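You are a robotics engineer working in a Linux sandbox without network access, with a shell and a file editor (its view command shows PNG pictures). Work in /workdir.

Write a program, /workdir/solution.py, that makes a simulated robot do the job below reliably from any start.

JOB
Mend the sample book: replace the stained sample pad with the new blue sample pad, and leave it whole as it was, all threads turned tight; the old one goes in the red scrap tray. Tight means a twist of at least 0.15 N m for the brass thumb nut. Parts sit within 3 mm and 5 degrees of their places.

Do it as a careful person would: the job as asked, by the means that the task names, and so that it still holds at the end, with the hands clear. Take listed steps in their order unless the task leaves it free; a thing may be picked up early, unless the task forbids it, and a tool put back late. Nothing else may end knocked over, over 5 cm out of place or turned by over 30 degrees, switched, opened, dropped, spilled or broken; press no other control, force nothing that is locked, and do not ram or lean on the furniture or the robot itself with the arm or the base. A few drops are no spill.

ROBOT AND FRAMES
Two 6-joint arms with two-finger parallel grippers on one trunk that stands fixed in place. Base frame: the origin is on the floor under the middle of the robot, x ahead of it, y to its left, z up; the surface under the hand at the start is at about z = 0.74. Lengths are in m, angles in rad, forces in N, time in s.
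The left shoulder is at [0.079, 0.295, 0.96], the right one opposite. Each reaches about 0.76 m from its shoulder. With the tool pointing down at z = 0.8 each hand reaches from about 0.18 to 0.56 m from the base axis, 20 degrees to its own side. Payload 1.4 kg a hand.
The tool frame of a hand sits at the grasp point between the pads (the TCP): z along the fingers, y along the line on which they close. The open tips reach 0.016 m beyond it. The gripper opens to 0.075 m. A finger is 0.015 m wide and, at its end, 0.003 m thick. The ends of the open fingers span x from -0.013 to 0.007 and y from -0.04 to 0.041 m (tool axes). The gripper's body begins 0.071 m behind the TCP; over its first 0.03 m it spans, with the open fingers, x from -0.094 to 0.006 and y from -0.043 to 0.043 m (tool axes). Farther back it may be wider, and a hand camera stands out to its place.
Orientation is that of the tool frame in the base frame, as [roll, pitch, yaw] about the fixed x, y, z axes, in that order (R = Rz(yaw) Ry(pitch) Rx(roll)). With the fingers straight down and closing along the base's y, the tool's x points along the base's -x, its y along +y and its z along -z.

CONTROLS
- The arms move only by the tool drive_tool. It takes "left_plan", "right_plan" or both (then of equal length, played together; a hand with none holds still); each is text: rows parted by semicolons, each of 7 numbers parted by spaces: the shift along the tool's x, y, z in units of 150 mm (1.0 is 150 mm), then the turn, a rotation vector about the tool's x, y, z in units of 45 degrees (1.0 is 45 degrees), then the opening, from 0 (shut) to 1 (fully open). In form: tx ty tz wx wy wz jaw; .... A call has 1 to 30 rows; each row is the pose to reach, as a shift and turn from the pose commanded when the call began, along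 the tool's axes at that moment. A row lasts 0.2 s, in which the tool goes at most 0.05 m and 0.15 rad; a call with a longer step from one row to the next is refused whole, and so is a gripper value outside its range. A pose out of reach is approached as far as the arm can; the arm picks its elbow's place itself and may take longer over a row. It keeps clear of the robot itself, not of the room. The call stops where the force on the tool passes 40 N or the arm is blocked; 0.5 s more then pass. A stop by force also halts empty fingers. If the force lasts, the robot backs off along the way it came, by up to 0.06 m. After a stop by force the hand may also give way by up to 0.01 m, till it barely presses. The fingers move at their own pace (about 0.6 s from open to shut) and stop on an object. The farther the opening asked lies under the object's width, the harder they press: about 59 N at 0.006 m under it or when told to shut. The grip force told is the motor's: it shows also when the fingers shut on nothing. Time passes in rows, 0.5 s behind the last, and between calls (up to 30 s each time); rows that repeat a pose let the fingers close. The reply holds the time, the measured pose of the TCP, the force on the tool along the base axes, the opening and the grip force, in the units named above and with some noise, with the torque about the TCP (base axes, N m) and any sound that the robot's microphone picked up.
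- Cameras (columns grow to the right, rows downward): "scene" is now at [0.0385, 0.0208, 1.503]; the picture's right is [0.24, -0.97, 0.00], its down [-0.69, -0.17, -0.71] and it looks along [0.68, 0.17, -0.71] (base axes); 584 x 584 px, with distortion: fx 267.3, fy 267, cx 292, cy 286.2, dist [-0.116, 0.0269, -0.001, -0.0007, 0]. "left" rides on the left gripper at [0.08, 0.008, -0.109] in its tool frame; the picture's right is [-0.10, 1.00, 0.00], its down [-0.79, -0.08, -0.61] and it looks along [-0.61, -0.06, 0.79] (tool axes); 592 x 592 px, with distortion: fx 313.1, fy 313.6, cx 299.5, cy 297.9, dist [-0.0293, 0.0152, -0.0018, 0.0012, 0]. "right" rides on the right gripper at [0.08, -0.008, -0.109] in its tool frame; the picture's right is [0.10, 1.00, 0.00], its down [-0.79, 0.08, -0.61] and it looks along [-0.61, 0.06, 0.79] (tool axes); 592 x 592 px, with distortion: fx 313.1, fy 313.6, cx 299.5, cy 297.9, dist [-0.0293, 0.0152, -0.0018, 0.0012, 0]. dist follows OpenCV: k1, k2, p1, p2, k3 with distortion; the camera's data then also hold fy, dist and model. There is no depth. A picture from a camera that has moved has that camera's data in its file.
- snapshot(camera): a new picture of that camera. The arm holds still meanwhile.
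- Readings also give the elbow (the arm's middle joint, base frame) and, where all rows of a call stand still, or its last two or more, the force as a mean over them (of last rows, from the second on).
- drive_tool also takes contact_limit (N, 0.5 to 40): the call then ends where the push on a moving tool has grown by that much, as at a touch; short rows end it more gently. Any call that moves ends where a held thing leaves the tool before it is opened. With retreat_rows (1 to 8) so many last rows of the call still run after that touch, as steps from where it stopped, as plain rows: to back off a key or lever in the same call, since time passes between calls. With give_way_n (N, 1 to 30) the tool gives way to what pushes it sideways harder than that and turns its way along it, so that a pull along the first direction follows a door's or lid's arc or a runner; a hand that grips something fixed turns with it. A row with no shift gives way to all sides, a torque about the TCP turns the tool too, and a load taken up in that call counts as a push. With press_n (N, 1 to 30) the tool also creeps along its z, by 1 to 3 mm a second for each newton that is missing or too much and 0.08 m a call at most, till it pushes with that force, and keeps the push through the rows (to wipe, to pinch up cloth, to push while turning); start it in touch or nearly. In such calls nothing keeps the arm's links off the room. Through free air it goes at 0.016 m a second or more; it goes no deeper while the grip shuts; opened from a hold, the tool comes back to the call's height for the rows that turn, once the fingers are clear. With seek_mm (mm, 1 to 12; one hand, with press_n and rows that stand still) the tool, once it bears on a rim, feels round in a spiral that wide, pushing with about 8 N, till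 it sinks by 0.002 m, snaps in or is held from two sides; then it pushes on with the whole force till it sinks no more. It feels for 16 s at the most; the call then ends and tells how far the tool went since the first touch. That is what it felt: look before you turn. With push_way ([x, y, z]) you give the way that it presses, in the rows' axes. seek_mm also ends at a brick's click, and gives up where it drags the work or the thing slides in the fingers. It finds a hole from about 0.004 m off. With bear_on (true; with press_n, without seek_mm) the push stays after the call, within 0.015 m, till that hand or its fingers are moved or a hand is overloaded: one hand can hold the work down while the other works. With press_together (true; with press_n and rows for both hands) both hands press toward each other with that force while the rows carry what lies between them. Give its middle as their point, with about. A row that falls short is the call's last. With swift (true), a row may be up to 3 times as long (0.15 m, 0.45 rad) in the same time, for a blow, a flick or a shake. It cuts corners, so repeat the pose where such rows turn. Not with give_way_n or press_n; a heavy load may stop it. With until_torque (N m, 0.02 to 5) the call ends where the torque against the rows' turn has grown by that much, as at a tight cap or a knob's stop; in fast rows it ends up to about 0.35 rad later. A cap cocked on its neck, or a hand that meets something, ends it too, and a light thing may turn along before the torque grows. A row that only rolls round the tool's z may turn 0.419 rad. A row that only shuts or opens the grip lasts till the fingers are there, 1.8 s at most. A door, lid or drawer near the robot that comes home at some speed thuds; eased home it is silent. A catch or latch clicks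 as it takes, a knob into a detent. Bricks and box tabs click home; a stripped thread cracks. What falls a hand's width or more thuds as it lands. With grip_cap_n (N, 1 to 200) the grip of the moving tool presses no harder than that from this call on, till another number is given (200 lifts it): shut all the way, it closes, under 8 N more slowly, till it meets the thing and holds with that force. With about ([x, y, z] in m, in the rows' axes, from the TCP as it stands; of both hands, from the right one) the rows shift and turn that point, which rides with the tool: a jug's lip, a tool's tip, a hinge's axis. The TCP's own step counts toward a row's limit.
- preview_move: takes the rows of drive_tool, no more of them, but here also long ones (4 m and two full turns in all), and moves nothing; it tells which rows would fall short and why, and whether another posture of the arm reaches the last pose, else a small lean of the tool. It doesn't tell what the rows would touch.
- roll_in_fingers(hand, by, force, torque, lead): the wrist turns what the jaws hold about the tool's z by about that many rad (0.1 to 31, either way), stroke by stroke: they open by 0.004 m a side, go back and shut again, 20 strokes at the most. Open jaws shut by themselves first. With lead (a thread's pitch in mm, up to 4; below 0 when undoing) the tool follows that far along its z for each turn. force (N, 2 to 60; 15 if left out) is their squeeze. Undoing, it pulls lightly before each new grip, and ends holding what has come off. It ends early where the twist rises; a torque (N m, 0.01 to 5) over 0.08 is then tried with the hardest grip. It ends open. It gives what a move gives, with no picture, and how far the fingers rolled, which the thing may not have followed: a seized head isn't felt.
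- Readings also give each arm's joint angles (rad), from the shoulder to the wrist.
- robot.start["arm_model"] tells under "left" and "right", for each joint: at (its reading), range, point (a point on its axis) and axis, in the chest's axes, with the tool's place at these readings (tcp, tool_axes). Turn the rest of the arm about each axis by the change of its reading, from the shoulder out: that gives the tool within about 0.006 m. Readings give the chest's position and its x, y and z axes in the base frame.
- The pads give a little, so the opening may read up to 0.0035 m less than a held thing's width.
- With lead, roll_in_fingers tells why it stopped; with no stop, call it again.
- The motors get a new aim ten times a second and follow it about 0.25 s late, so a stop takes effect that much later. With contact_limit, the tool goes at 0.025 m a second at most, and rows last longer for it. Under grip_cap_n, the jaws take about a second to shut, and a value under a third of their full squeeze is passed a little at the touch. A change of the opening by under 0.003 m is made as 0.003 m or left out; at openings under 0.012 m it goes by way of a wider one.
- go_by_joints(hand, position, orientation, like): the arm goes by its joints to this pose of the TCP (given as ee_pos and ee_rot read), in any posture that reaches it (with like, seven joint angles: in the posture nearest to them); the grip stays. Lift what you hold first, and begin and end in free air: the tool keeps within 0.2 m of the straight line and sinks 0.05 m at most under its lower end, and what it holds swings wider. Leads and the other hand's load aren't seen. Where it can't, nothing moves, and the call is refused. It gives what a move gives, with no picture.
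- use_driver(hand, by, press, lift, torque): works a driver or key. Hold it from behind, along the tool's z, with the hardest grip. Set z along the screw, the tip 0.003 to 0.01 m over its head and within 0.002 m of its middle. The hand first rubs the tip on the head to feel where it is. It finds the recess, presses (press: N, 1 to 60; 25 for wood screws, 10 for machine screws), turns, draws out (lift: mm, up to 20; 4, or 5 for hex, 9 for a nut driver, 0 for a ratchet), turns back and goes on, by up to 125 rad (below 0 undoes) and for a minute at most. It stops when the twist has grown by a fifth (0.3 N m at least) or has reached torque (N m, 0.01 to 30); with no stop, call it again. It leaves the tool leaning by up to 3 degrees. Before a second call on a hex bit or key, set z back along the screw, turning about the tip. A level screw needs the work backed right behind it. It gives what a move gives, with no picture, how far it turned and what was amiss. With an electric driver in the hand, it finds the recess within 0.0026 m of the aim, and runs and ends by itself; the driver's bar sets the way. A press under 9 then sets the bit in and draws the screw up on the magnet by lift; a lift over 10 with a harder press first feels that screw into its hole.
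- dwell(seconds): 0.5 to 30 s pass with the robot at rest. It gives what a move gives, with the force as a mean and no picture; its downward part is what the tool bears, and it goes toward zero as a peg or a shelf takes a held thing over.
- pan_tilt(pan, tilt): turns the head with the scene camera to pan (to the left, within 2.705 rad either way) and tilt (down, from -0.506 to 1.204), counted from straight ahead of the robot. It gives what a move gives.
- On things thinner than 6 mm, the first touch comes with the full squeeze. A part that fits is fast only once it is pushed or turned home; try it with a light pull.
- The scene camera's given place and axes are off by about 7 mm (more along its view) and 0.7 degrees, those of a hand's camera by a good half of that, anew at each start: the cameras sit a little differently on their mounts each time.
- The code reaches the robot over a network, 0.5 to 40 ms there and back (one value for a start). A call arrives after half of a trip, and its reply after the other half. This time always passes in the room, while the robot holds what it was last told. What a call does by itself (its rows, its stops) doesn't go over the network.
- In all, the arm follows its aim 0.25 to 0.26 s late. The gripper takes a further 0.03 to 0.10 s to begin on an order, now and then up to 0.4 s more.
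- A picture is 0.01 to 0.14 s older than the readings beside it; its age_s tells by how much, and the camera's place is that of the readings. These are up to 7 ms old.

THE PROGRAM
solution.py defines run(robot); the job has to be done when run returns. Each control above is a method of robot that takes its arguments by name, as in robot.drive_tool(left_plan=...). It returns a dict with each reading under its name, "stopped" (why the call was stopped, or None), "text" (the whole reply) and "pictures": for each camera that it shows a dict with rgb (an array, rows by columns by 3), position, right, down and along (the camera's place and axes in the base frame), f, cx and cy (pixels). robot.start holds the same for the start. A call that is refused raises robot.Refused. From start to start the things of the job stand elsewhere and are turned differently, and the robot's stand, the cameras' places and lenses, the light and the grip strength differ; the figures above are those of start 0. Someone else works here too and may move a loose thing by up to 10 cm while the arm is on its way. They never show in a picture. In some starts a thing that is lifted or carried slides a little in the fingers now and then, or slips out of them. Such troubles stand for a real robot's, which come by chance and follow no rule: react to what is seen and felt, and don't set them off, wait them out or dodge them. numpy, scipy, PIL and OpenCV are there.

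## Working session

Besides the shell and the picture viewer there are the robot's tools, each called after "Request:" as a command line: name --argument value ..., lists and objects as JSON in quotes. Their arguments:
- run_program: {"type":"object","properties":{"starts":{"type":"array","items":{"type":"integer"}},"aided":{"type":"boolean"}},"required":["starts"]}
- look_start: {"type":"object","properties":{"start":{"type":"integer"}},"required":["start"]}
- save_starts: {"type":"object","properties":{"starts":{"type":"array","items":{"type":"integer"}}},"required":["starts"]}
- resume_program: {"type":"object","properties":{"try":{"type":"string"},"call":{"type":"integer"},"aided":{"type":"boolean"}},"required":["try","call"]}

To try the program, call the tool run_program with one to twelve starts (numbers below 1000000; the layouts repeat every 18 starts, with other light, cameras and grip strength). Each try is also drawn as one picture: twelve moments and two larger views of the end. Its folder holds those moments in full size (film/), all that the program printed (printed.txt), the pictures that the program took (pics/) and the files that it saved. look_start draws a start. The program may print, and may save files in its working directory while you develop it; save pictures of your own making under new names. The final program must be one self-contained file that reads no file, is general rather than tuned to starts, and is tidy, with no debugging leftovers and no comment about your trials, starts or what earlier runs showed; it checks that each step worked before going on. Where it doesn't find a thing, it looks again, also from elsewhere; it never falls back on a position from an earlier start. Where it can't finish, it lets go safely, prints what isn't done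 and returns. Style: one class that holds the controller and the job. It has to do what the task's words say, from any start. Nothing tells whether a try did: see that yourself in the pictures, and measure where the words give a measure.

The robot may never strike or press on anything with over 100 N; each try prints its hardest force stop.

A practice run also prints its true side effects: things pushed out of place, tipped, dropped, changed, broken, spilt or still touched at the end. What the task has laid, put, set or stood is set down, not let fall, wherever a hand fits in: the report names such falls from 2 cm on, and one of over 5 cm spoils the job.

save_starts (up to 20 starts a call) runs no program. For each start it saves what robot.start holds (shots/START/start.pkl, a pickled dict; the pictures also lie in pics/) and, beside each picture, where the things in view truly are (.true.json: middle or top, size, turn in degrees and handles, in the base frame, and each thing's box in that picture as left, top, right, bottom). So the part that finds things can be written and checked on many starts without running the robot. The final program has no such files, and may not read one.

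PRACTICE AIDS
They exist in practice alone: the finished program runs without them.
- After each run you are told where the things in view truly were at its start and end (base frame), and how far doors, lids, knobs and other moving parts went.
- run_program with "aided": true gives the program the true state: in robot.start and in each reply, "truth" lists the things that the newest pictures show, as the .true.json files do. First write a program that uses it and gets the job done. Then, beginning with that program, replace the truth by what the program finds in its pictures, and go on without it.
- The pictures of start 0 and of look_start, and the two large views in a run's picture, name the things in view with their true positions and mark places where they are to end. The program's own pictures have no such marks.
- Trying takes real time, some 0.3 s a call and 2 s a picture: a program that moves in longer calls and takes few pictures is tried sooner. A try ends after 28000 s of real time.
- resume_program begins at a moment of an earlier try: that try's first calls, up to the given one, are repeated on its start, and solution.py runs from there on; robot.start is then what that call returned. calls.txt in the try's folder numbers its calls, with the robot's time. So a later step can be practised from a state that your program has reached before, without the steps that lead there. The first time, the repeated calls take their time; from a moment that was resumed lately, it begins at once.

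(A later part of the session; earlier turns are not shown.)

```bash
cd /workdir; cat dev/lib.py dev/fits.py dev/mont.py; grep -h '!!' runs/027_*/log.txt | grep -v "drive_tool None" | cut -c1-420; grep -h '!!' runs/027_*/log.txt | grep -i "sound\|thud\|click\|crack" | cut -c1-300 | head
```

```text
import sys,pickle,glob,json,os,re; sys.path.insert(0,'/workdir/dev')
exec(''.join(open(f'/workdir/dev/{f}.py').read() for f in('p1_geom','p2_vis','p2b_find')))
from mont import mont
np.set_printoptions(precision=3,suppress=True,linewidth=200)
def load(fn):
    d=pickle.load(open(fn,'rb'))
    if 'view' in d: d['view'].rgb=d['view'].rgb.astype(np.float32)
    return d
def ortho(view,pose,hx,hy,res=.0002,z=0):
    x,y=np.meshgrid(np.arange(-hx,hx,res),np.arange(hy,-hy,-res))
    return sample(view.rgb,project(view,np.stack([x,y,0*x+z],-1),pose)).clip(0,255).astype(np.uint8)
BOARDS={2:(.616,.388,-82),3:(.639,.371,-80),4:(.634,.51,-92),13:(.59,.375,-96),14:(.61,.372,-79),16:(.635,.351,-96)}
def truths(run):
    from lay import things
    s=int(run.split('start')[-1])%18
    T={n:upright(t['centre'][:2]+[t['centre'][2]-t['size'][2]/2],np.radians(t['yaw'])) for n,t in things(s).items() if 'centre' in t}
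    if s in BOARDS: T['spare pad board']=upright((*BOARDS[s][:2],TABLE),np.radians(BOARDS[s][2]))
    return T
RUNS=sorted(glob.glob('/workdir/runs/019_*')+glob.glob('/workdir/runs/02[01]_*'))
_s=open('/workdir/dev/dbg.py').read(); exec(_s[_s.index('def draw_fit'):_s.index('def fit_edges')])

def load_fit(run,n):
    d=pickle.load(open(f'/workdir/runs/{run}/fit{int(n):03d}.pkl','rb')); v=d['view']
    pics=sorted([p for p in glob.glob(f'/workdir/runs/{run}/pics/*.png') if '/000_' not in p],key=lambda p:int(os.path.basename(p).split('_')[0]))
    v.rgb=cv2.imread(pics[v.pic-1])[...,::-1].astype(np.float32)
    if v.hidden is not None: v.hidden=cv2.imdecode(v.hidden,0)
    d['shape']=finger_model(OPEN) if d['name']=='finger' else globals()[d['fn']](**d['args']) if d['args'] else globals()[d['fn']]
    return d
"""crops round fits: fits.py dir half scale cols [raw] n n n"""
exec(open('/workdir/dev/lib.py').read())
d,half,scale,cols=sys.argv[1],int(sys.argv[2]),float(sys.argv[3]),int(sys.argv[4]); ims=[]; raw=False
for n in sys.argv[5:]:
    if n=='raw': raw=not raw; continue
    if not n.isdigit(): d=n; continue
    f=load_fit(d,n); im=draw_fit(f['view'],None if raw else f['pose'],f['shape'],None if raw else f['guess'])
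    u,v=(project(f['view'],np.array([0,0,.04 if f['name']=='book' else .007]),f['pose']).clip(half,im.shape[0]//2-half)*2).astype(int)
    im=cv2.resize(im[v-2*half:v+2*half,u-2*half:u+2*half],None,fx=scale/2,fy=scale/2,interpolation=cv2.INTER_AREA if scale<2 else cv2.INTER_CUBIC)
    im=(255*(im/255)**.8).astype(np.uint8)
    cv2.putText(im,d[4:]+' '+n,(3,14),0,.5,(255,255,0)); ims.append(im)
mont(ims,cols=cols)
import sys
from PIL import Image, ImageDraw
def mont(files,out='/tmp/a.png',cols=3,crop=None,scale=1):
    ims=[Image.open(f).convert('RGB') if isinstance(f,str) else Image.fromarray(f) for f in files]
    if crop: ims=[i.crop(crop) for i in ims]
    if scale!=1: ims=[i.resize((int(i.width*scale),int(i.height*scale)),Image.BICUBIC) for i in ims]
    w=max(i.width for i in ims);h=max(i.height for i in ims)
    cols=min(cols,len(ims))
    W=Image.new('RGB',(w*cols,h*((len(ims)+cols-1)//cols)))
    for k,i in enumerate(ims):
        if isinstance(files[k],str): ImageDraw.Draw(i).text((3,3),files[k].replace('runs/','').replace('/pics',''),fill=(255,255,0))
        W.paste(i,(w*(k%cols),h*(k//cols)))
    W.save(out)
if __name__=='__main__':
    a=sys.argv[1:]; kw={}
    while '=' in a[0]:
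        k,v=a.pop(0).split('='); kw[k]=v if k=='out' else eval(v)
    mont(a,**kw)
   !! 446 drive_tool stopped in row 6 (left hand): the held thing left the tool; the commanded pose is now the measured one ["left joints allow a turn about the tool's z of: [1.222, -2.967]", 'stopped in row 6 (left hand): the held thing left the tool; the commanded pose is now the measured one']
   !! 453 drive_tool stopped in row 14 (left hand): the held thing left the tool; the commanded pose is now the measured one ["left joints allow a turn about the tool's z of: [0.698, -3.491]", 'stopped in row 14 (left hand): the held thing left the tool; the commanded pose is now the measured one']
   !! 546 drive_tool stopped in row 8 (right hand): the force on the tool passed its limit at 40 N (the readings are from after the stop); the commanded pose is now the measured one ["right joints allow a turn about the tool's z of: [0.175, -1.571]", 'stops so far: 1, the hardest at 40 N', 'stopped in row 8 (right hand): the force on the tool passed its limit at 40 N (the readings are from after the stop); the comman
   !! 548 drive_tool stopped in row 2 (right hand): the force on the tool passed its limit at 40 N (the readings are from after the stop); the commanded pose is now the measured one ["right joints allow a turn about the tool's z of: [0.349, -1.571]", 'stops so far: 2, the hardest at 40 N', 'stopped in row 2 (right hand): the force on the tool passed its limit at 40 N (the readings are from after the stop); the comman
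   !! 397 drive_tool stopped in row 11 (left hand): the held thing left the tool; the commanded pose is now the measured one ["left joints allow a turn about the tool's z of: [4.189, 0.0]", 'stopped in row 11 (left hand): the held thing left the tool; the commanded pose is now the measured one']
   !! 512 drive_tool stopped in row 6 (left hand): the held thing left the tool; the commanded pose is now the measured one ["left joints allow a turn about the tool's z of: [2.618, -1.571]", 'stopped in row 6 (left hand): the held thing left the tool; the commanded pose is now the measured one']
   !! 537 drive_tool stopped in row 12 (left hand): the held thing left the tool; the commanded pose is now the measured one ["left joints allow a turn about the tool's z of: [2.094, -1.92]", 'stopped in row 12 (left hand): the held thing left the tool; the commanded pose is now the measured one']
   !! 471 drive_tool stopped in row 1 (right hand): the held thing left the tool; the commanded pose is now the measured one ["right joints allow a turn about the tool's z of: [0.349, -3.84]", 'stopped in row 1 (right hand): the held thing left the tool; the commanded pose is now the measured one']
   !! 499 drive_tool stopped in row 4 (right hand): the force on the tool passed its limit at 40 N (the readings are from after the stop); the commanded pose is now the measured one ["right joints allow a turn about the tool's z of: [0.175, -1.396]", 'stops so far: 1, the hardest at 40 N', 'stopped in row 4 (right hand): the force on the tool passed its limit at 40 N (the readings are from after the stop); the comman
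   !! 513 go_by_joints None ['stops so far: 1, the hardest at 40 N']
   !! 451 drive_tool stopped in row 13 (right hand): the held thing left the tool; the commanded pose is now the measured one ["right joints allow a turn about the tool's z of: [0.175, -3.84]", 'stopped in row 13 (right hand): the held thing left the tool; the commanded pose is now the measured one']
```

```bash
cd /workdir; cat > dev/lg.sh <<'E'
#!/bin/sh
# lg.sh RUN [from-pattern] : the log without the noise
grep -v "drive_tool None \[\"[a-z]* joints allow[^]]*\]\"\(, 'stops so far[^']*'\)\?\]" /workdir/runs/$1/log.txt | sed -n "/${2:-.}/,\$p" | cut -c1-${W:-170}
E
chmod +x dev/lg.sh; dev/lg.sh 027_start58 "take_off stained" | grep -v " fit[0-9]* pale share 0.[0-3]" | awk '!/fit/ || !s[$2 $4 $6]++' | head -120
```

```text
CHECKPOINT take_off stained pad 443 t680
 > find book 443
    fit086 book share 0.71 n 45 at [383.4 199.3 740.5] -104.4 moved [ 0.4 -0.1  0.5] [ 0.3 -0.1 -0.4]
    fit087 book share 0.05 n 2 at [272.2 106.3 740. ] -70.0 moved [ 0.3 -3.6  0. ] [-0.  0.  2.]
    fit089 book share 0.79 n 35 at [384.1 199.9 740.5] -104.3 moved [-0.8  0.6  0.5] [-0.  -0.   0.1]
    fit090 book share 0.92 n 34 at [384.1 200.9 740.3] -104.1 moved [-0.9 -0.3  0.3] [ 0.  -0.   0.2]
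   shut t692 [383.8 199.6 792.9] e [-0.2 -2.   2.2] 0.2 Fz 1.3 Tz 0.0 o 0.0551 49.8   stain [384, 201, 778] -104 0 | sampl [384, 201, 770] -104 0
 > lift_off stained pad 452
   !! 453 drive_tool stopped in row 14 (left hand): the held thing left the tool; the commanded pose is now the measured one ["left joints allow a turn about the tool's z
Setback: the left arm stopped short: stopped in row 14 (left hand): the held thing left the tool; the commanded pose is now the measured one.
SETBACK 453 ['mend:1460', 'work:1401', 'take_off:1144', 'lift_off:1158', 'move:724', 'drive:1544', 'drive:701']
 > free_hand  454
Setback: the stained pad slipped out of the fingers.
SETBACK 455 ['mend:1456', 'free_hand:1425', 'move:724', 'drive:1544', 'drive:706']
 > free_hand  456
   open t698 [382.8 200.1 838. ] e [-0.6  0.9 -2. ] 0.1 Fz -0.9 Tz 0.03 o 0.0209 0.1   stain [383, 201, 778] -104 0 | sampl [383, 201, 770] -104 0
   open t705 [299.8 324.4 939.2] e [ 1.   0.3 -0.8] -0.1 Fz -0.8 Tz 0.0 o 0.0749 0.2   brass [330, 353, 747] 63 0 | sampl [383, 201, 770] -104 0
 > retrieve stained pad 461
 > find stained pad 461
    fit091 pale share 0.47 n 26 at [390.3 211.  734.6] -104.4 moved [-0.6 -4.7 -5.4] [-0.7  0.3 -0.4]
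    fit095 pale share 0.84 n 42 at [383.7 199.5 772.8] -104.6 moved [1.5 1.4 0.8] [ 0.4 -0.1 -0.6]
    fit100 pale share 0.48 n 27 at [390.3 211.  734.5] -104.4 moved [-0.   0.  -0.1] [-0.2  0.1  0. ]
    fit101 pale share 0.49 n 27 at [389.3 210.6 736.4] -104.2 moved [ 0.7 -0.9  1.7] [-1.3  0.4  0.2]
    fit102 pale share 0.41 n 21 at [391.5 203.3 755.7] -104.5 moved [ 0.9 -0.9  2.6] [-0.2 -0.   0. ]
    fit103 pale share 0.54 n 28 at [391.7 202.1 761. ] -104.6 moved [ 2.1 -0.4  7.8] [ 6.1 -0.3 -0.1]
    fit107 pale share 0.44 n 22 at [367.6 194.8 798.3] -104.4 moved [-1.   3.6 -3.1] [-10.2   0.4   0.1]
    fit108 pale share 0.44 n 25 at [386.  193.8 734.2] -104.4 moved [ 1.7  0.4 -1. ] [0.2 0.2 0.1]
    fit109 pale share 0.44 n 24 at [380.5 183.  739.7] -104.5 moved [13.6 -2.4  4.4] [-3.  -0.2 -0.1]
    fit110 pale share 0.84 n 47 at [383.4 199.5 772.3] -104.7 moved [ 0.1 -0.4 -0.5] [-0.3  0.3  0. ]
    fit111 pale share 0.84 n 39 at [383.4 199.7 772.6] -104.6 moved [-0.2 -0.   0.3] [ 0.1 -0.1  0.1]
   shut t718 [383.2 199.3 792.5] e [ 0.4 -0.3  1.5] 0.2 Fz 1.1 Tz -0.04 o 0.0551 50.1   stain [383, 201, 778] -104 0 | sampl [383, 201, 770] -104 0
 > lift_off stained pad 469
    fit112 pale share 0.82 n 28 at [355.2 187.1 817.4] -104.2 moved [ 0.3  0.  -0.1] [0.  0.1 0.1]
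    fit113 book share 0.82 n 13 at [382.4 199.6 739.9] -104.7 moved [ 1.7 -1.4 -0.1] [ 0.  -0.  -0.6]
 > set_down  472
   open t731 [342.2 -18.5 763. ] e [ 0.3 -0.4  1.2] -0.0 Fz 0.8 Tz -0.01 o 0.0749 0.0   stain [342, -16, 746] -90 0 | sampl [382, 201, 770] -104 0
 > find stained pad 477
    fit114 pale share 0.87 n 45 at [343.2 -17.3 743.1] -89.9 moved [2.5 0.6 3.1] [ 0.  -0.3 -1.9]
    fit116 pale share 0.86 n 45 at [343.  -17.3 743.5] -89.9 moved [ 2.5  0.5 -8.5] [-0.3 -0.1 -1.9]
    fit120 pale share 0.53 n 21 at [309.5 -20.5 795.7] -90.0 moved [  1.2 -13.   -4.3] [ 0.  -0.5 -2. ]
    fit121 pale share 0.57 n 15 at [ 292.6 -150.3  794.9] 90.1 moved [-3.4 -2.3 -5.1] [-0.4  0.4  2.1]
    fit134 pale share 0.57 n 17 at [ 289.4 -151.2  787. ] 90.0 moved [ 1.2 -2.6 15.2] [9.6 0.2 0. ]
    fit135 pale share 0.44 n 20 at [309.6 -20.5 795.7] 90.0 moved [-0. -0.  0.] [-0.   0.1  0. ]
    fit137 pale share 0.61 n 17 at [ 292.4 -151.8  793.9] 90.1 moved [-1.5  0.2 -1. ] [-0.1  0.3  0. ]
CHECKPOINT scrap  480 t738
 > find stained pad 482
    fit141 pale share 0.83 n 41 at [342.8   2.9 742.5] -88.9 moved [ 3.7 -0.5  2.5] [ 2.9  2.  -1. ]
    fit145 pale share 0.69 n 30 at [340.5   2.8 748. ] 91.1 moved [  0.3  -5.3 -24. ] [ 2.8 -2.2  3.2]
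    fit149 pale share 0.50 n 27 at [343.2 -24.  741.8] -88.8 moved [ 6.7 -0.  -1.4] [2.4 2.6 1. ]
    fit150 pale share 0.84 n 41 at [343.1   3.  742. ] -88.9 moved [-0.   0.2 -0.5] [0.8 0.1 0. ]
    fit152 pale share 0.42 n 6 at [341.3 121.3 746.1] 88.9 moved [6.  0.1 0.7] [ 1.7  0.9 -0.6]
    fit153 pale share 0.41 n 6 at [340.7 119.6 746.3] 88.7 moved [4.3 0.7 0.9] [ 3.4  2.5 -0.8]
    fit162 pale share 0.45 n 21 at [306.8   1.  796.5] 91.1 moved [-0.1 10.5 -4.6] [-0.   0.3  0. ]
    fit166 pale share 0.51 n 27 at [343.5 -24.  741.2] -88.8 moved [-0.   0.3 -0.6] [0.8 0.3 0.1]
 > calibrate_joints stained pad 484
    fit168 pale share 0.86 n 42 at [343.1   0.  742.3] -89.2 moved [ 3.  -0.1  0.6] [-0.3 -0.3 -0.3]
    fit169 pale share 0.82 n 43 at [343.3   5.9 748.3] -89.3 moved [-3.1  0.7  6.3] [-0.1  0.4 -0.5]
    fit170 pale share 0.85 n 42 at [342.2   2.  740.9] -89.2 moved [ 1.  -1.  -0.9] [-0.1  0.2 -0.3]
    fit171 pale share 0.80 n 40 at [343.1   3.1 750.7] -89.9 moved [-0.4  0.5  8.8] [-0.   0.4 -1.1]
    fit172 pale share 0.83 n 47 at [346.6   3.1 746.5] -89.5 moved [-0.3  3.8  4.3] [-0.   0.3 -0.7]
calib 6 [ 0.01  0.01  1.58  2.74  1.03 -0.51] [ 0.0183 -0.0031  0.0014  0.0193 -0.0036 -0.0163] 7.948550386732051
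 > find scrap tray 496
    fit174 tray share 0.69 n 44 at [631.6   4.1 736.1] -81.0 moved [-4.3 10.5 -3.9] [-0.5  0.1 -1. ]
 > find stained pad 499
    fit176 pale share 0.62 n 32 at [339.3 -15.4 739.6] 90.4 moved [-3.1  0.4 -0.4] [-0.2 -0.   2.4]
    fit178 pale share 0.41 n 19 at [334.6 -14.7 750.6] 90.4 moved [ 1.6  1.3 -1.4] [0.  0.  2.4]
    fit184 pale share 0.81 n 42 at [339.3 -15.4 739.7] -89.6 moved [-0.9 -0.5 -0.3] [0.1 0.  0.2]
    fit192 pale share 0.45 n 23 at [331.5 -14.2 760.4] -89.9 moved [  0.8   5.9 -11. ] [-15.   -0.9  -0.4]
    fit193 pale share 0.54 n 21 at [303.3 -12.  795.2] -89.6 moved [  0.1 -11.3  -1.5] [ 0.  -0.1 -0.1]
    fit194 pale share 0.54 n 22 at [303.5 -12.  794.7] -89.6 moved [  0.1 -11.   -2.1] [ 2.1 -0.2 -0.1]
 > pick stained pad 501
    fit198 pale share 0.75 n 42 at [338.9 -14.7 738.8] -89.9 moved [-0.8 -0.5 -0.5] [-0.2  0.2  0.1]
   shut t790 [339.  -55.9 759.4] e [-0.5 -0.4  1. ] 0.2 Fz 0.8 Tz 0.0 o 0.0551 50.2   stain [343, -16, 746] -90 0 | sampl [382, 201, 770] -104 0
    fit199 pale share 0.76 n 35 at [334.5 -18.3 757.2] -89.7 moved [ 0.5 -0.   0.8] [ 0.  -0.1  0.1]
 > set_down scrap tray 509
    fit200 pale share 0.82 n 38 at [633.8  40.1 803.1] -125.5 moved [ 0.6 -0.1  0.1] [-0.1 -0.3  0. ]
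    fit201 tray share 0.00 n 0 at [632.1   4.3 736.5] -81.0 moved [-0.2  0.5  0.4] [ 0.   0.  -0.1]
Setback: the scrap tray isn't where it was.
SETBACK 511 ['mend:1460', 'work:1403', 'scrap:1374', 'set_down:1023', 'track:801']
 > free_hand  512
 > set_down  513
   open t808 [345.3 -52.8 759.3] e [1.9 1.8 1.1] 0.0 Fz 0.2 Tz -0.02 o 0.0749 0.1   stain [351, -13, 746] -90 0 | sampl [382, 201, 770] -104 0
   open t810 [341.3 -55.9 784.7] e [-2.1 -1.4 -3.5] 0.0 Fz -1.2 Tz 0.01 o 0.0749 0.0   stain [351, -13, 746] -90 0 | sampl [382, 201, 770] -104 0
   open t820 [ 299.1 -323.6  940.5] e [0.3 0.3 0.5] 0.3 Fz 0.9 Tz 0.0 o 0.0749 0.2   stain [351, -13, 746] -90 0 | sampl [382, 201, 770] -104 0
 > retrieve stained pad 527
 > find stained pad 527
    fit202 pale share 0.84 n 45 at [347.2 -12.1 739.8] -89.7 moved [ 3.7  1.4 -0.2] [ 0.   0.1 -1.7]
    fit215 pale share 0.84 n 44 at [347.1 -12.1 740.2] -89.8 moved [  0.9   4.8 -10.8] [-0.3 -0.2 -0. ]
    fit218 pale share 0.42 n 22 at [337.  -10.4 765. ] -90.4 moved [ 0.6  3.5 -5.8] [-12.8  -1.4  -0.8]
CHECKPOINT scrap  530 t827
 > find scrap tray 530
    fit223 tray share 0.65 n 41 at [633.    4.3 736.1] -81.1 moved [-6.4 10.7 -3.9] [-0.8  0.1 -1.1]
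    fit224 tray share 0.66 n 42 at [635.2   4.6 735.6] -81.2 moved [ 0.1  3.7 -0.5] [-1.2 -0.  -0.2]
 > find stained pad 532
    fit225 pale share 0.82 n 44 at [347.5 -12.4 739.7] -89.8 moved [ 4.3  0.1 -0.3] [ 0.   0.  -1.8]
    fit239 pale share 0.47 n 24 at [341.7 -11.4 754.7] -90.2 moved [  1.3   7.3 -15.2] [-11.4  -0.9  -0.5]
 > pick stained pad 534
    fit244 pale share 0.86 n 48 at [347.6 -13.  739.3] -90.3 moved [ 0.6  0.1 -0.4] [-0.3  0.2 -0.5]
    fit245 pale share 0.79 n 44 at [347. -13. 739.] -90.3 moved [-0.  -0.6 -0.3] [-0.1  0.1 -0. ]
   shut t845 [347.  -53.  759.1] e [-0.1  0.6  2. ] -0.0 Fz 1.0 Tz -0.03 o 0.0551 50.3   stain [351, -13, 746] -90 0 | sampl [382, 201, 770] -104 0
    fit246 pale share 0.74 n 35 at [343.1 -16.2 756.1] -90.0 moved [-0.5 -0.2  0. ] [-0.   0.1  0.2]
 > set_down scrap tray 542
    fit247 pale share 0.81 n 37 at [638.6  23.  795.2] -126.0 moved [ 0.7 -0.1  0.3] [-0.  -0.2  0. ]
    fit248 tray share 0.15 n 5 at [634.3  10.5 738. ] -81.9 moved [-6.  -0.1  2.4] [-0.1  0.4 -0.7]
Setback: the scrap tray isn't where it was.
SETBACK 544 ['mend:1460', 'work:1403', 'scrap:1374', 'set_down:1023', 'track:801']
 > free_hand  545
   !! 546 drive_tool stopped in row 8 (right hand): the force on the tool passed its limit at 40 N (the readings are from after the stop); the commanded pose is now the m
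Setback: the right arm stopped short: stopped in row 8 (right hand): the force on the tool passed its limit at 40 N (the readings are from after the stop); the commanded 
SETBACK 546 ['mend:1456', 'free_hand:1425', 'move:724', 'drive:1544', 'drive:701']
 > free_hand  547
   !! 548 drive_tool stopped in row 2 (right hand): the force on the tool passed its limit at 40 N (the readings are from after the stop); the commanded pose is now the m
Setback: the right arm stopped short: stopped in row 2 (right hand): the force on the tool passed its limit at 40 N (the readings are from after the stop); the commanded 
SETBACK 548 ['mend:1456', 'free_hand:1425', 'move:724', 'drive:1544', 'drive:701']
Not done: the stained pad isn't in the tray; the blue pad isn't in; the cover isn't on; the nuts haven't been tightened
```

```bash
cd /workdir; python3 dev/mont.py cols=3 scale=0.8 runs/027_start55/v_setback0.png runs/027_start55/v_setback2.png runs/027_start58/v_setback0.png runs/027_start58/v_setback2.png runs/027_start58/v_setback3.png runs/027_start58/v_setback4.png runs/027_start57/v_setback0.png runs/027_start57/v_setback1.png runs/027_start60/v_setback0.png
```

```text
(no output)
```

View /tmp/a.png

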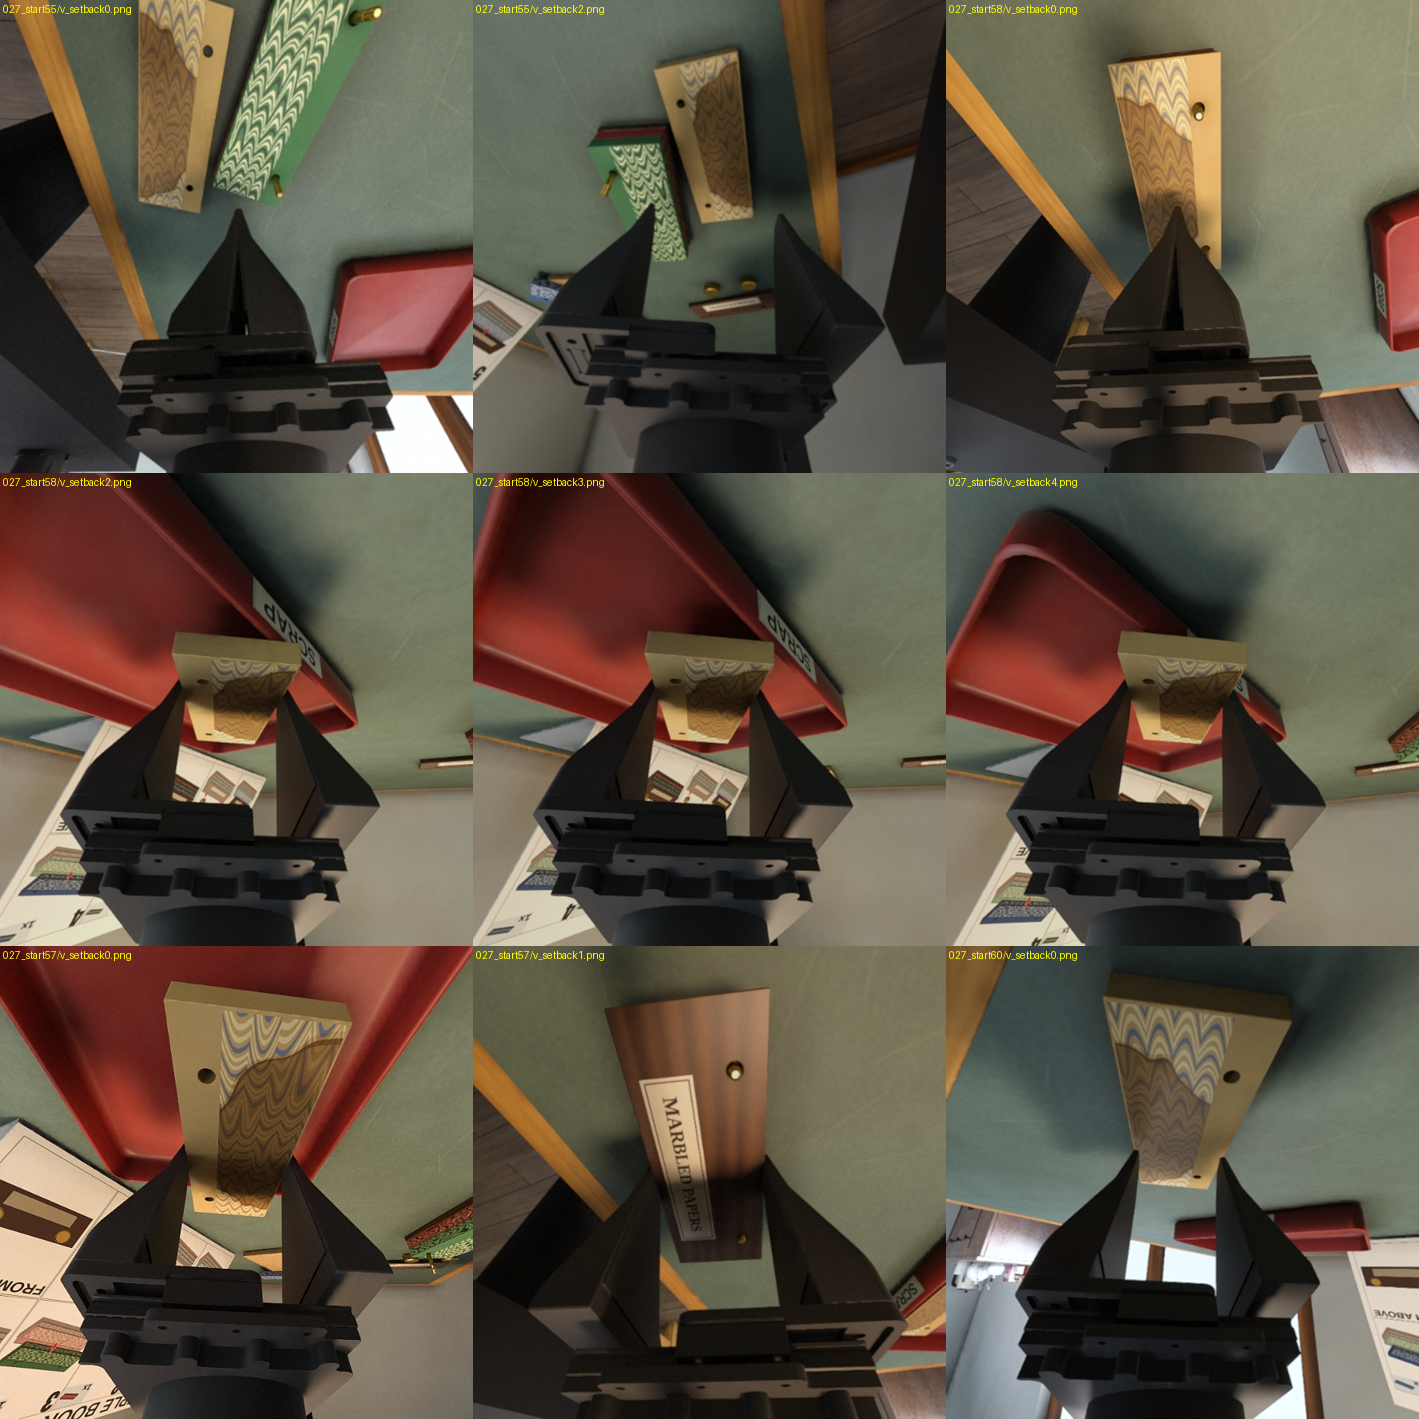

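```bash
cd /workdir; dev/lg.sh 027_start59 "lift_off first" | grep -v " fit[0-9]* [a-z]* share 0.[0-3]" | awk '!/fit/ || !s[$2 int($8/5) int($9/5)]++' | head -90; echo; dev/lg.sh 027_start57 "put_on cover" | grep -v " fit[0-9]* [a-z]* share 0.[0-3]" | awk '!/fit/ || !s[$2 $4 $6]++' | head -60 | tr '\n' '~' | sed 's/~   rock/ r/g' | tr '~' '\n'
```

```text
 > lift_off first nut 394
    fit068 nut share 0.53 n 5 at [416.3 247.  813.3] 106.7 moved [-0.2 -0.1 -0. ] [-0. -0.  0.]
    fit069 book share 0.88 n 30 at [390.6 200.5 739.7] -103.3 moved [ 0.4 -1.4 -0.3] [-0.4  0.1 -0.3]
 > set_down  396
   !! 397 drive_tool stopped in row 11 (left hand): the held thing left the tool; the commanded pose is now the measured one ["left joints allow a turn about the tool's z
Setback: the left arm stopped short: stopped in row 11 (left hand): the held thing left the tool; the commanded pose is now the measured one.
SETBACK 397 ['mend:1460', 'work:1399', 'unscrew:1297', 'lift_off:1169', 'put_aside:1039', 'set_down:1020', 'travel:732', 'move:724', 'drive:1544', 'drive:701']
 > free_hand  398
Setback: the first nut slipped out of the fingers.
SETBACK 399 ['mend:1456', 'free_hand:1425', 'move:724', 'drive:1544', 'drive:706']
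 > free_hand  400
   open t625 [390.8 351.5 837.3] e [-0.2 -0.3 -2.7] -0.1 Fz -0.6 Tz -0.04 o 0.021 0.1   brass [333, 366, 747] 107 0 | sampl [392, 200, 770] -103 0
   open t632 [299.5 324.  939.2] e [ 0.6  0.2 -0.8] 0.1 Fz -0.7 Tz 0.04 o 0.075 0.1   brass [333, 366, 747] 107 0 | sampl [392, 200, 770] -103 0
 > retrieve first nut 405
 > find first nut 405
    fit070 nut share 0.55 n 11 at [458.4 368.3 739.9] -0.0 moved [-0.6 -0.1 -0.1] [-0.  0. -0.]
    fit075 nut share 0.74 n 15 at [445.3 445.8 739.9] 0.0 moved [-1.1 -2.5 -0.1] [-0. -0.  0.]
CHECKPOINT take_off cover 412 t641
 > find book 412
    fit086 book share 0.76 n 62 at [390.7 199.  741. ] -103.5 moved [1.4 0.4 1. ] [-0.8 -0.3  0.5]
   shut t654 [392.7 198.6 799.9] e [ 1.1 -0.4  2.1] 0.2 Fz 1.3 Tz -0.01 o 0.0569 60.2   front [393, 200, 788] -103 0 | sampl [392, 200, 770] -103 0
 > lift_off cover 421
    fit090 cover share 0.73 n 37 at [363.5 185.8 817.9] -103.5 moved [-0.3  0.1  0.1] [ 0.  -0.6 -0.1]
 > set_down  424
   open t671 [330.4 498.7 759.2] e [0.3 0.3 1.7] -0.2 Fz -0.4 Tz 0.01 o 0.075 0.0   front [333, 498, 744] 90 0 | sampl [392, 200, 770] -103 0
 > find cover 430
    fit092 cover share 0.84 n 55 at [330.4 498.1 741.5] 89.5 moved [-0.1  0.   1.5] [ 0.2 -0.5  1.5]
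CHECKPOINT take_off stained pad 433 t676
 > find book 433
   shut t689 [391.4 197.9 792.8] e [0.3 0.4 1.8] -0.2 Fz 1.4 Tz -0.03 o 0.055 59.5   stain [391, 200, 778] -103 0 | sampl [392, 200, 770] -103 0
 > lift_off stained pad 441
    fit099 pale share 0.76 n 37 at [363.  183.2 811.9] -103.8 moved [ 0.9  0.  -5.9] [ 0.  -1.7 -0.2]
 > set_down  444
   open t703 [317.1 -19.5 770.2] e [-0.9 -0.9  1.7] -0.3 Fz -0.1 Tz 0.03 o 0.075 0.1   stain [317, -16, 746] -90 0 | sampl [391, 200, 770] -103 0
 > find stained pad 449
    fit101 pale share 0.62 n 32 at [317.8 -18.  744.2] 89.9 moved [-2.6  3.3  4.2] [-0.1  0.6  1.9]
CHECKPOINT scrap  452 t708
 > find stained pad 454
    fit110 pale share 0.63 n 35 at [315.8 -31.3 741. ] 87.6 moved [-1.3  2.   1. ] [ 1.9  2.7 -0.4]
    fit115 pale share 0.42 n 13 at [319.4  68.8 738.2] -91.4 moved [5.1 1.  0.2] [-1.3 -0.5 -1.4]
 > calibrate_joints stained pad 456
    fit119 pale share 0.89 n 44 at [319.9 -28.7 737.4] -92.9 moved [-2.9  4.2 -3.4] [-0.4  0.  -0.5]
calib 6 [ 0.01  0.06  0.3  -4.01  0.43  3.01] [-0.0154  0.001   0.0035 -0.0157  0.0002  0.0459] 6.211733928563747
 > find scrap tray 468
    fit125 tray share 0.86 n 51 at [487.7 -64.2 736.3] -105.3 moved [18.2  2.2 -3.7] [-0.4 -0.2 -1.3]
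 > find stained pad 470
    fit128 pale share 0.41 n 12 at [315.2  84.2 741. ] -89.7 moved [4.3 2.4 1. ] [ 0.  -0.1 -1.7]
 > pick stained pad 472
    fit137 pale share 0.89 n 41 at [315.5 -14.6 740.6] -89.5 moved [-0.5 -0.2 -0.1] [-0.2  0.1 -0. ]
   shut t754 [315.6 -15.3 759.8] e [0.2 0.3 3.2] -0.3 Fz 2.2 Tz -0.04 o 0.055 59.8   stain [317, -16, 746] -90 0 | sampl [391, 200, 770] -103 0
 > set_down scrap tray 480
    fit139 pale share 0.79 n 27 at [474.9 -59.  784.2] -105.3 moved [ 0.8 -0.   0.4] [0.  0.4 0. ]
   open t768 [470.9 -54.9 763.8] e [ 0.1 -0.   1.2] -0.0 Fz -0.6 Tz -0.03 o 0.075 0.1   stain [470, -57, 750] -106 0 | sampl [391, 200, 770] -103 0
 > find scrap tray 492
    fit141 tray share 0.83 n 49 at [486.7 -65.8 737.5] -105.2 moved [-1.1  1.4 -2.5] [-0.8  0.2 -1.2]
 > find stained pad 494
    fit143 pale share 0.88 n 47 at [469.8 -54.8 743.9] -105.2 moved [-0.3 -1.2  3.9] [ 0.2  0.1 -1.2]
    fit148 pale share 0.45 n 13 at [496.5  41.9 743.1] -105.5 moved [ 2.2 -0.7  2.9] [ 0.3 -0.3 -0.9]
CHECKPOINT put_on blue pad 497 t777
 > find book 498
 > find blue pad 500
    fit154 blue share 0.53 n 28 at [554.8 517.3 754.3] 49.4 moved [-2.6  1.9  2.3] [ 0.3 -0.3  1.4]
    fit161 blue share 0.47 n 26 at [564.2 522.4 747.4] -130.9 moved [ 5.9 -3.2  5. ] [0.3 0.1 0.3]
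    fit164 blue share 0.44 n 16 at [509.1 457.5 746.3] -130.3 moved [-6.2  2.5  6.5] [2.1 1.2 9.9]
 > pick blue pad 502
   shut t798 [555.  515.2 775.3] e [0.3 0.5 4.9] -0.1 Fz 1.2 Tz 0.04 o 0.055 60.2   blue  [554, 514, 758] -130 0 | sampl [391, 200, 770] -103 0
    fit169 blue share 0.73 n 34 at [549.3 513.2 764.2] -130.7 moved [-0.2  0.1  0.1] [ 0.  -0.1 -0. ]
 > set_down  511
   !! 512 drive_tool stopped in row 6 (left hand): the held thing left the tool; the commanded pose is now the measured one ["left joints allow a turn about the tool's z 
Setback: the left arm stopped short: stopped in row 6 (left hand): the held thing left the tool; the commanded pose is now the measured one.
SETBACK 512 ['mend:1460', 'work:1404', 'put_on:1185', 'set_down:1020', 'travel:732', 'move:724', 'drive:1544', 'drive:701']
 > free_hand  513
Setback: the blue pad slipped out of the fingers.
SETBACK 514 ['mend:1456', 'free_hand:1425', 'move:724', 'drive:1544', 'drive:706']
 > free_hand  515
   open t803 [553.8 512.7 842. ] e [-1.   1.9 -0.9] 0.1 Fz -0.4 Tz 0.04 o 0.021 0.1   blue  [552, 513, 758] -130 0 | sampl [391, 200, 770] -103 0
   open t810 [299.8 324.6 938.5] e [ 0.9  0.8 -1.5] 0.1 Fz 1.3 Tz 0.0 o 0.075 0.0   brass [333, 366, 747] 107 0 | sampl [391, 200, 770] -103 0
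 > retrieve blue pad 520
 > find blue pad 520
CHECKPOINT put_on blue pad 523 t817
 > find book 523
 > find blue pad 525
 > pick blue pad 527
   shut t836 [552.1 514.3 774.2] e [-0.3  0.6  1.4] 0.1 Fz 0.9 Tz -0.04 o 0.0552 60.4   blue  [551, 513, 758] -130 0 | sampl [391, 200, 770] -103 0
 > set_down  536
   !! 537 drive_tool stopped in row 12 (left hand): the held thing left the tool; the commanded pose is now the measured one ["left joints allow a turn about the tool's z
Setback: the left arm stopped short: stopped in row 12 (left hand): the held thing left the tool; the commanded pose is now the measured one.
SETBACK 537 ['mend:1460', 'work:1404', 'put_on:1185', 'set_down:1020', 'travel:732', 'move:724', 'drive:1544', 'drive:701']
 > free_hand  538
Setback: the blue pad slipped out of the fingers.

CHECKPOINT put_on cover 580 t947
 > find book 580
    fit253 book share 0.47 n 29 at [374.  179.5 740.4] 74.9 moved [-0.2  0.1  0.4] [ 0.1 -0.1  2.9]
 > find cover 582
    fit256 cover share 0.79 n 56 at [390.4 427.1 741.7] 0.3 moved [-0.2 -0.   1.7] [0.1 0.5 0.3]
    fit257 cover share 0.80 n 56 at [390.4 427.1 741.8] 0.4 moved [-0.2 -0.  -0. ] [-0.   0.1  0.1]
 > pick cover 584
    fit258 cover share 0.81 n 57 at [391.4 426.3 741.4] -0.0 moved [ 1.  -0.8 -0.4] [ 0.4 -0.3 -0.4]
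   shut t958 [391.6 426.1 759.6] e [ 0.1 -0.   0.3] 0.2 Fz 1.2 Tz 0.05 o 0.057 59.0   front [393, 426, 744] -1 0 | sampl [373, 179, 770] -106 0
    fit260 cover share 0.77 n 48 at [390.  424.8 762.1] 0.1 moved [0.1 0.  0.6] [ 0. -0.  0.]
    fit261 cover share 0.76 n 47 at [345.9 164.3 818.1] -104.4 moved [-0.2  0.   0. ] [ 0.  -0.2 -0. ]
    fit262 book share 0.94 n 8 at [374.2 179.5 740. ] -106.1 moved [-0.   0.3  0. ] [-0.   0.  -1.1] r 15.3 r 7.5 r 4.9 r 4.8 r 4.8 r 5.1 r 5.0 r 4.8 r 5.0 r 5.1 r 5.1 r 4.9
Setback: the cover doesn't go down on the posts.
SETBACK 607 ['mend:1460', 'work:1406', 'put_on:1192', 'rock_down:1215']
 > free_hand  608
 > set_down  609
   open t1039 [392.6 425.4 759.5] e [ 2.  -0.6  1.3] 0.1 Fz 1.4 Tz -0.01 o 0.075 0.1   front [394, 426, 744] -1 0 | sampl [374, 181, 770] -107 0
   open t1041 [389.9 424.5 782.5] e [-0.7 -1.5 -5.6] 0.2 Fz -0.7 Tz 0.0 o 0.075 0.1   front [394, 426, 744] -1 0 | sampl [374, 181, 770] -107 0
   open t1048 [299.1 324.7 938.3] e [ 0.4  0.7 -1.7] 0.1 Fz -0.4 Tz 0.0 o 0.075 0.1   brass [332, 355, 747] 107 0 | sampl [374, 181, 770] -107 0
 > retrieve cover 620
 > find cover 620
    fit263 cover share 0.79 n 55 at [391.2 427.5 741.7] 0.4 moved [-0.2  1.7  1.7] [0.2 0.4 0.4]
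CHECKPOINT put_on cover 623 t1053
 > find book 623
    fit268 book share 0.46 n 29 at [373.8 179.5 740.4] 74.2 moved [-0.1  0.4  0.4] [ 0.1 -0.1  2.2]
 > find cover 625
    fit271 cover share 0.78 n 55 at [391.2 427.  741.7] 0.3 moved [ 0.  -0.5  1.7] [0.1 0.4 0.3]
 > pick cover 627
    fit276 cover share 0.82 n 57 at [391.6 426.2 741.5] 0.0 moved [ 0.4 -0.8 -0.2] [ 0.3 -0.2 -0.3]
   shut t1069 [392.4 427.  759.5] e [1.2 1.2 2.8] 0.2 Fz 0.8 Tz 0.02 o 0.057 58.6   front [394, 427, 744] 0 0 | sampl [374, 181, 770] -107 0
    fit278 cover share 0.78 n 48 at [387.9 425.7 759.4] 0.2 moved [-0.1  0.1  0.1] [0.  0.  0.2]
    fit280 book share 0.93 n 8 at [375.2 179.  740. ] -106.3 moved [-0.   1.4  0. ] [-0.   0.  -0.5] r 16.3 r 15.7 r 11.5 r 6.3 r 5.2 r 5.3 r 5.6 r 1.3
   open t1123 [375.4 177.5 803. ] e [ 0.3  1.1 -1.4] -0.1 Fz -0.9 Tz -0.01 o 0.075 0.1   front [375, 180, 788] -106 0 | sampl [375, 180, 770] -107 0
 > find book 653
    fit281 book share 0.68 n 57 at [375.3 180.4 740.4] -105.4 moved [-1.3 -0.2  0.4] [-0.3  0.2 -1.4]
 > find book 655
    fit283 book share 0.68 n 58 at [375.5 179.9 740. ] -105.3 moved [0.4 0.3 0. ] [-0.2  0.2 -1.3]
CHECKPOINT start_nut 0 658 t1130
 > find first nut 658
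    fit285 nut share 0.70 n 14 at [392.4 355.  740. ] -0.0 moved [0.  0.3 0. ] [-0. -0. -0.]
```

```bash
cd /workdir; python3 dev/mont.py cols=3 scale=0.8 runs/027_start59/v_setback0.png runs/027_start59/v_setback2.png runs/027_start59/v_setback4.png runs/027_start60/v_setback1.png runs/027_start60/v_setback3.png runs/027_start60/v_setback4.png runs/027_start66/v_setback0.png runs/027_start66/v_setback2.png runs/027_start61/v_setback0.png
```

```text
(no output)
```

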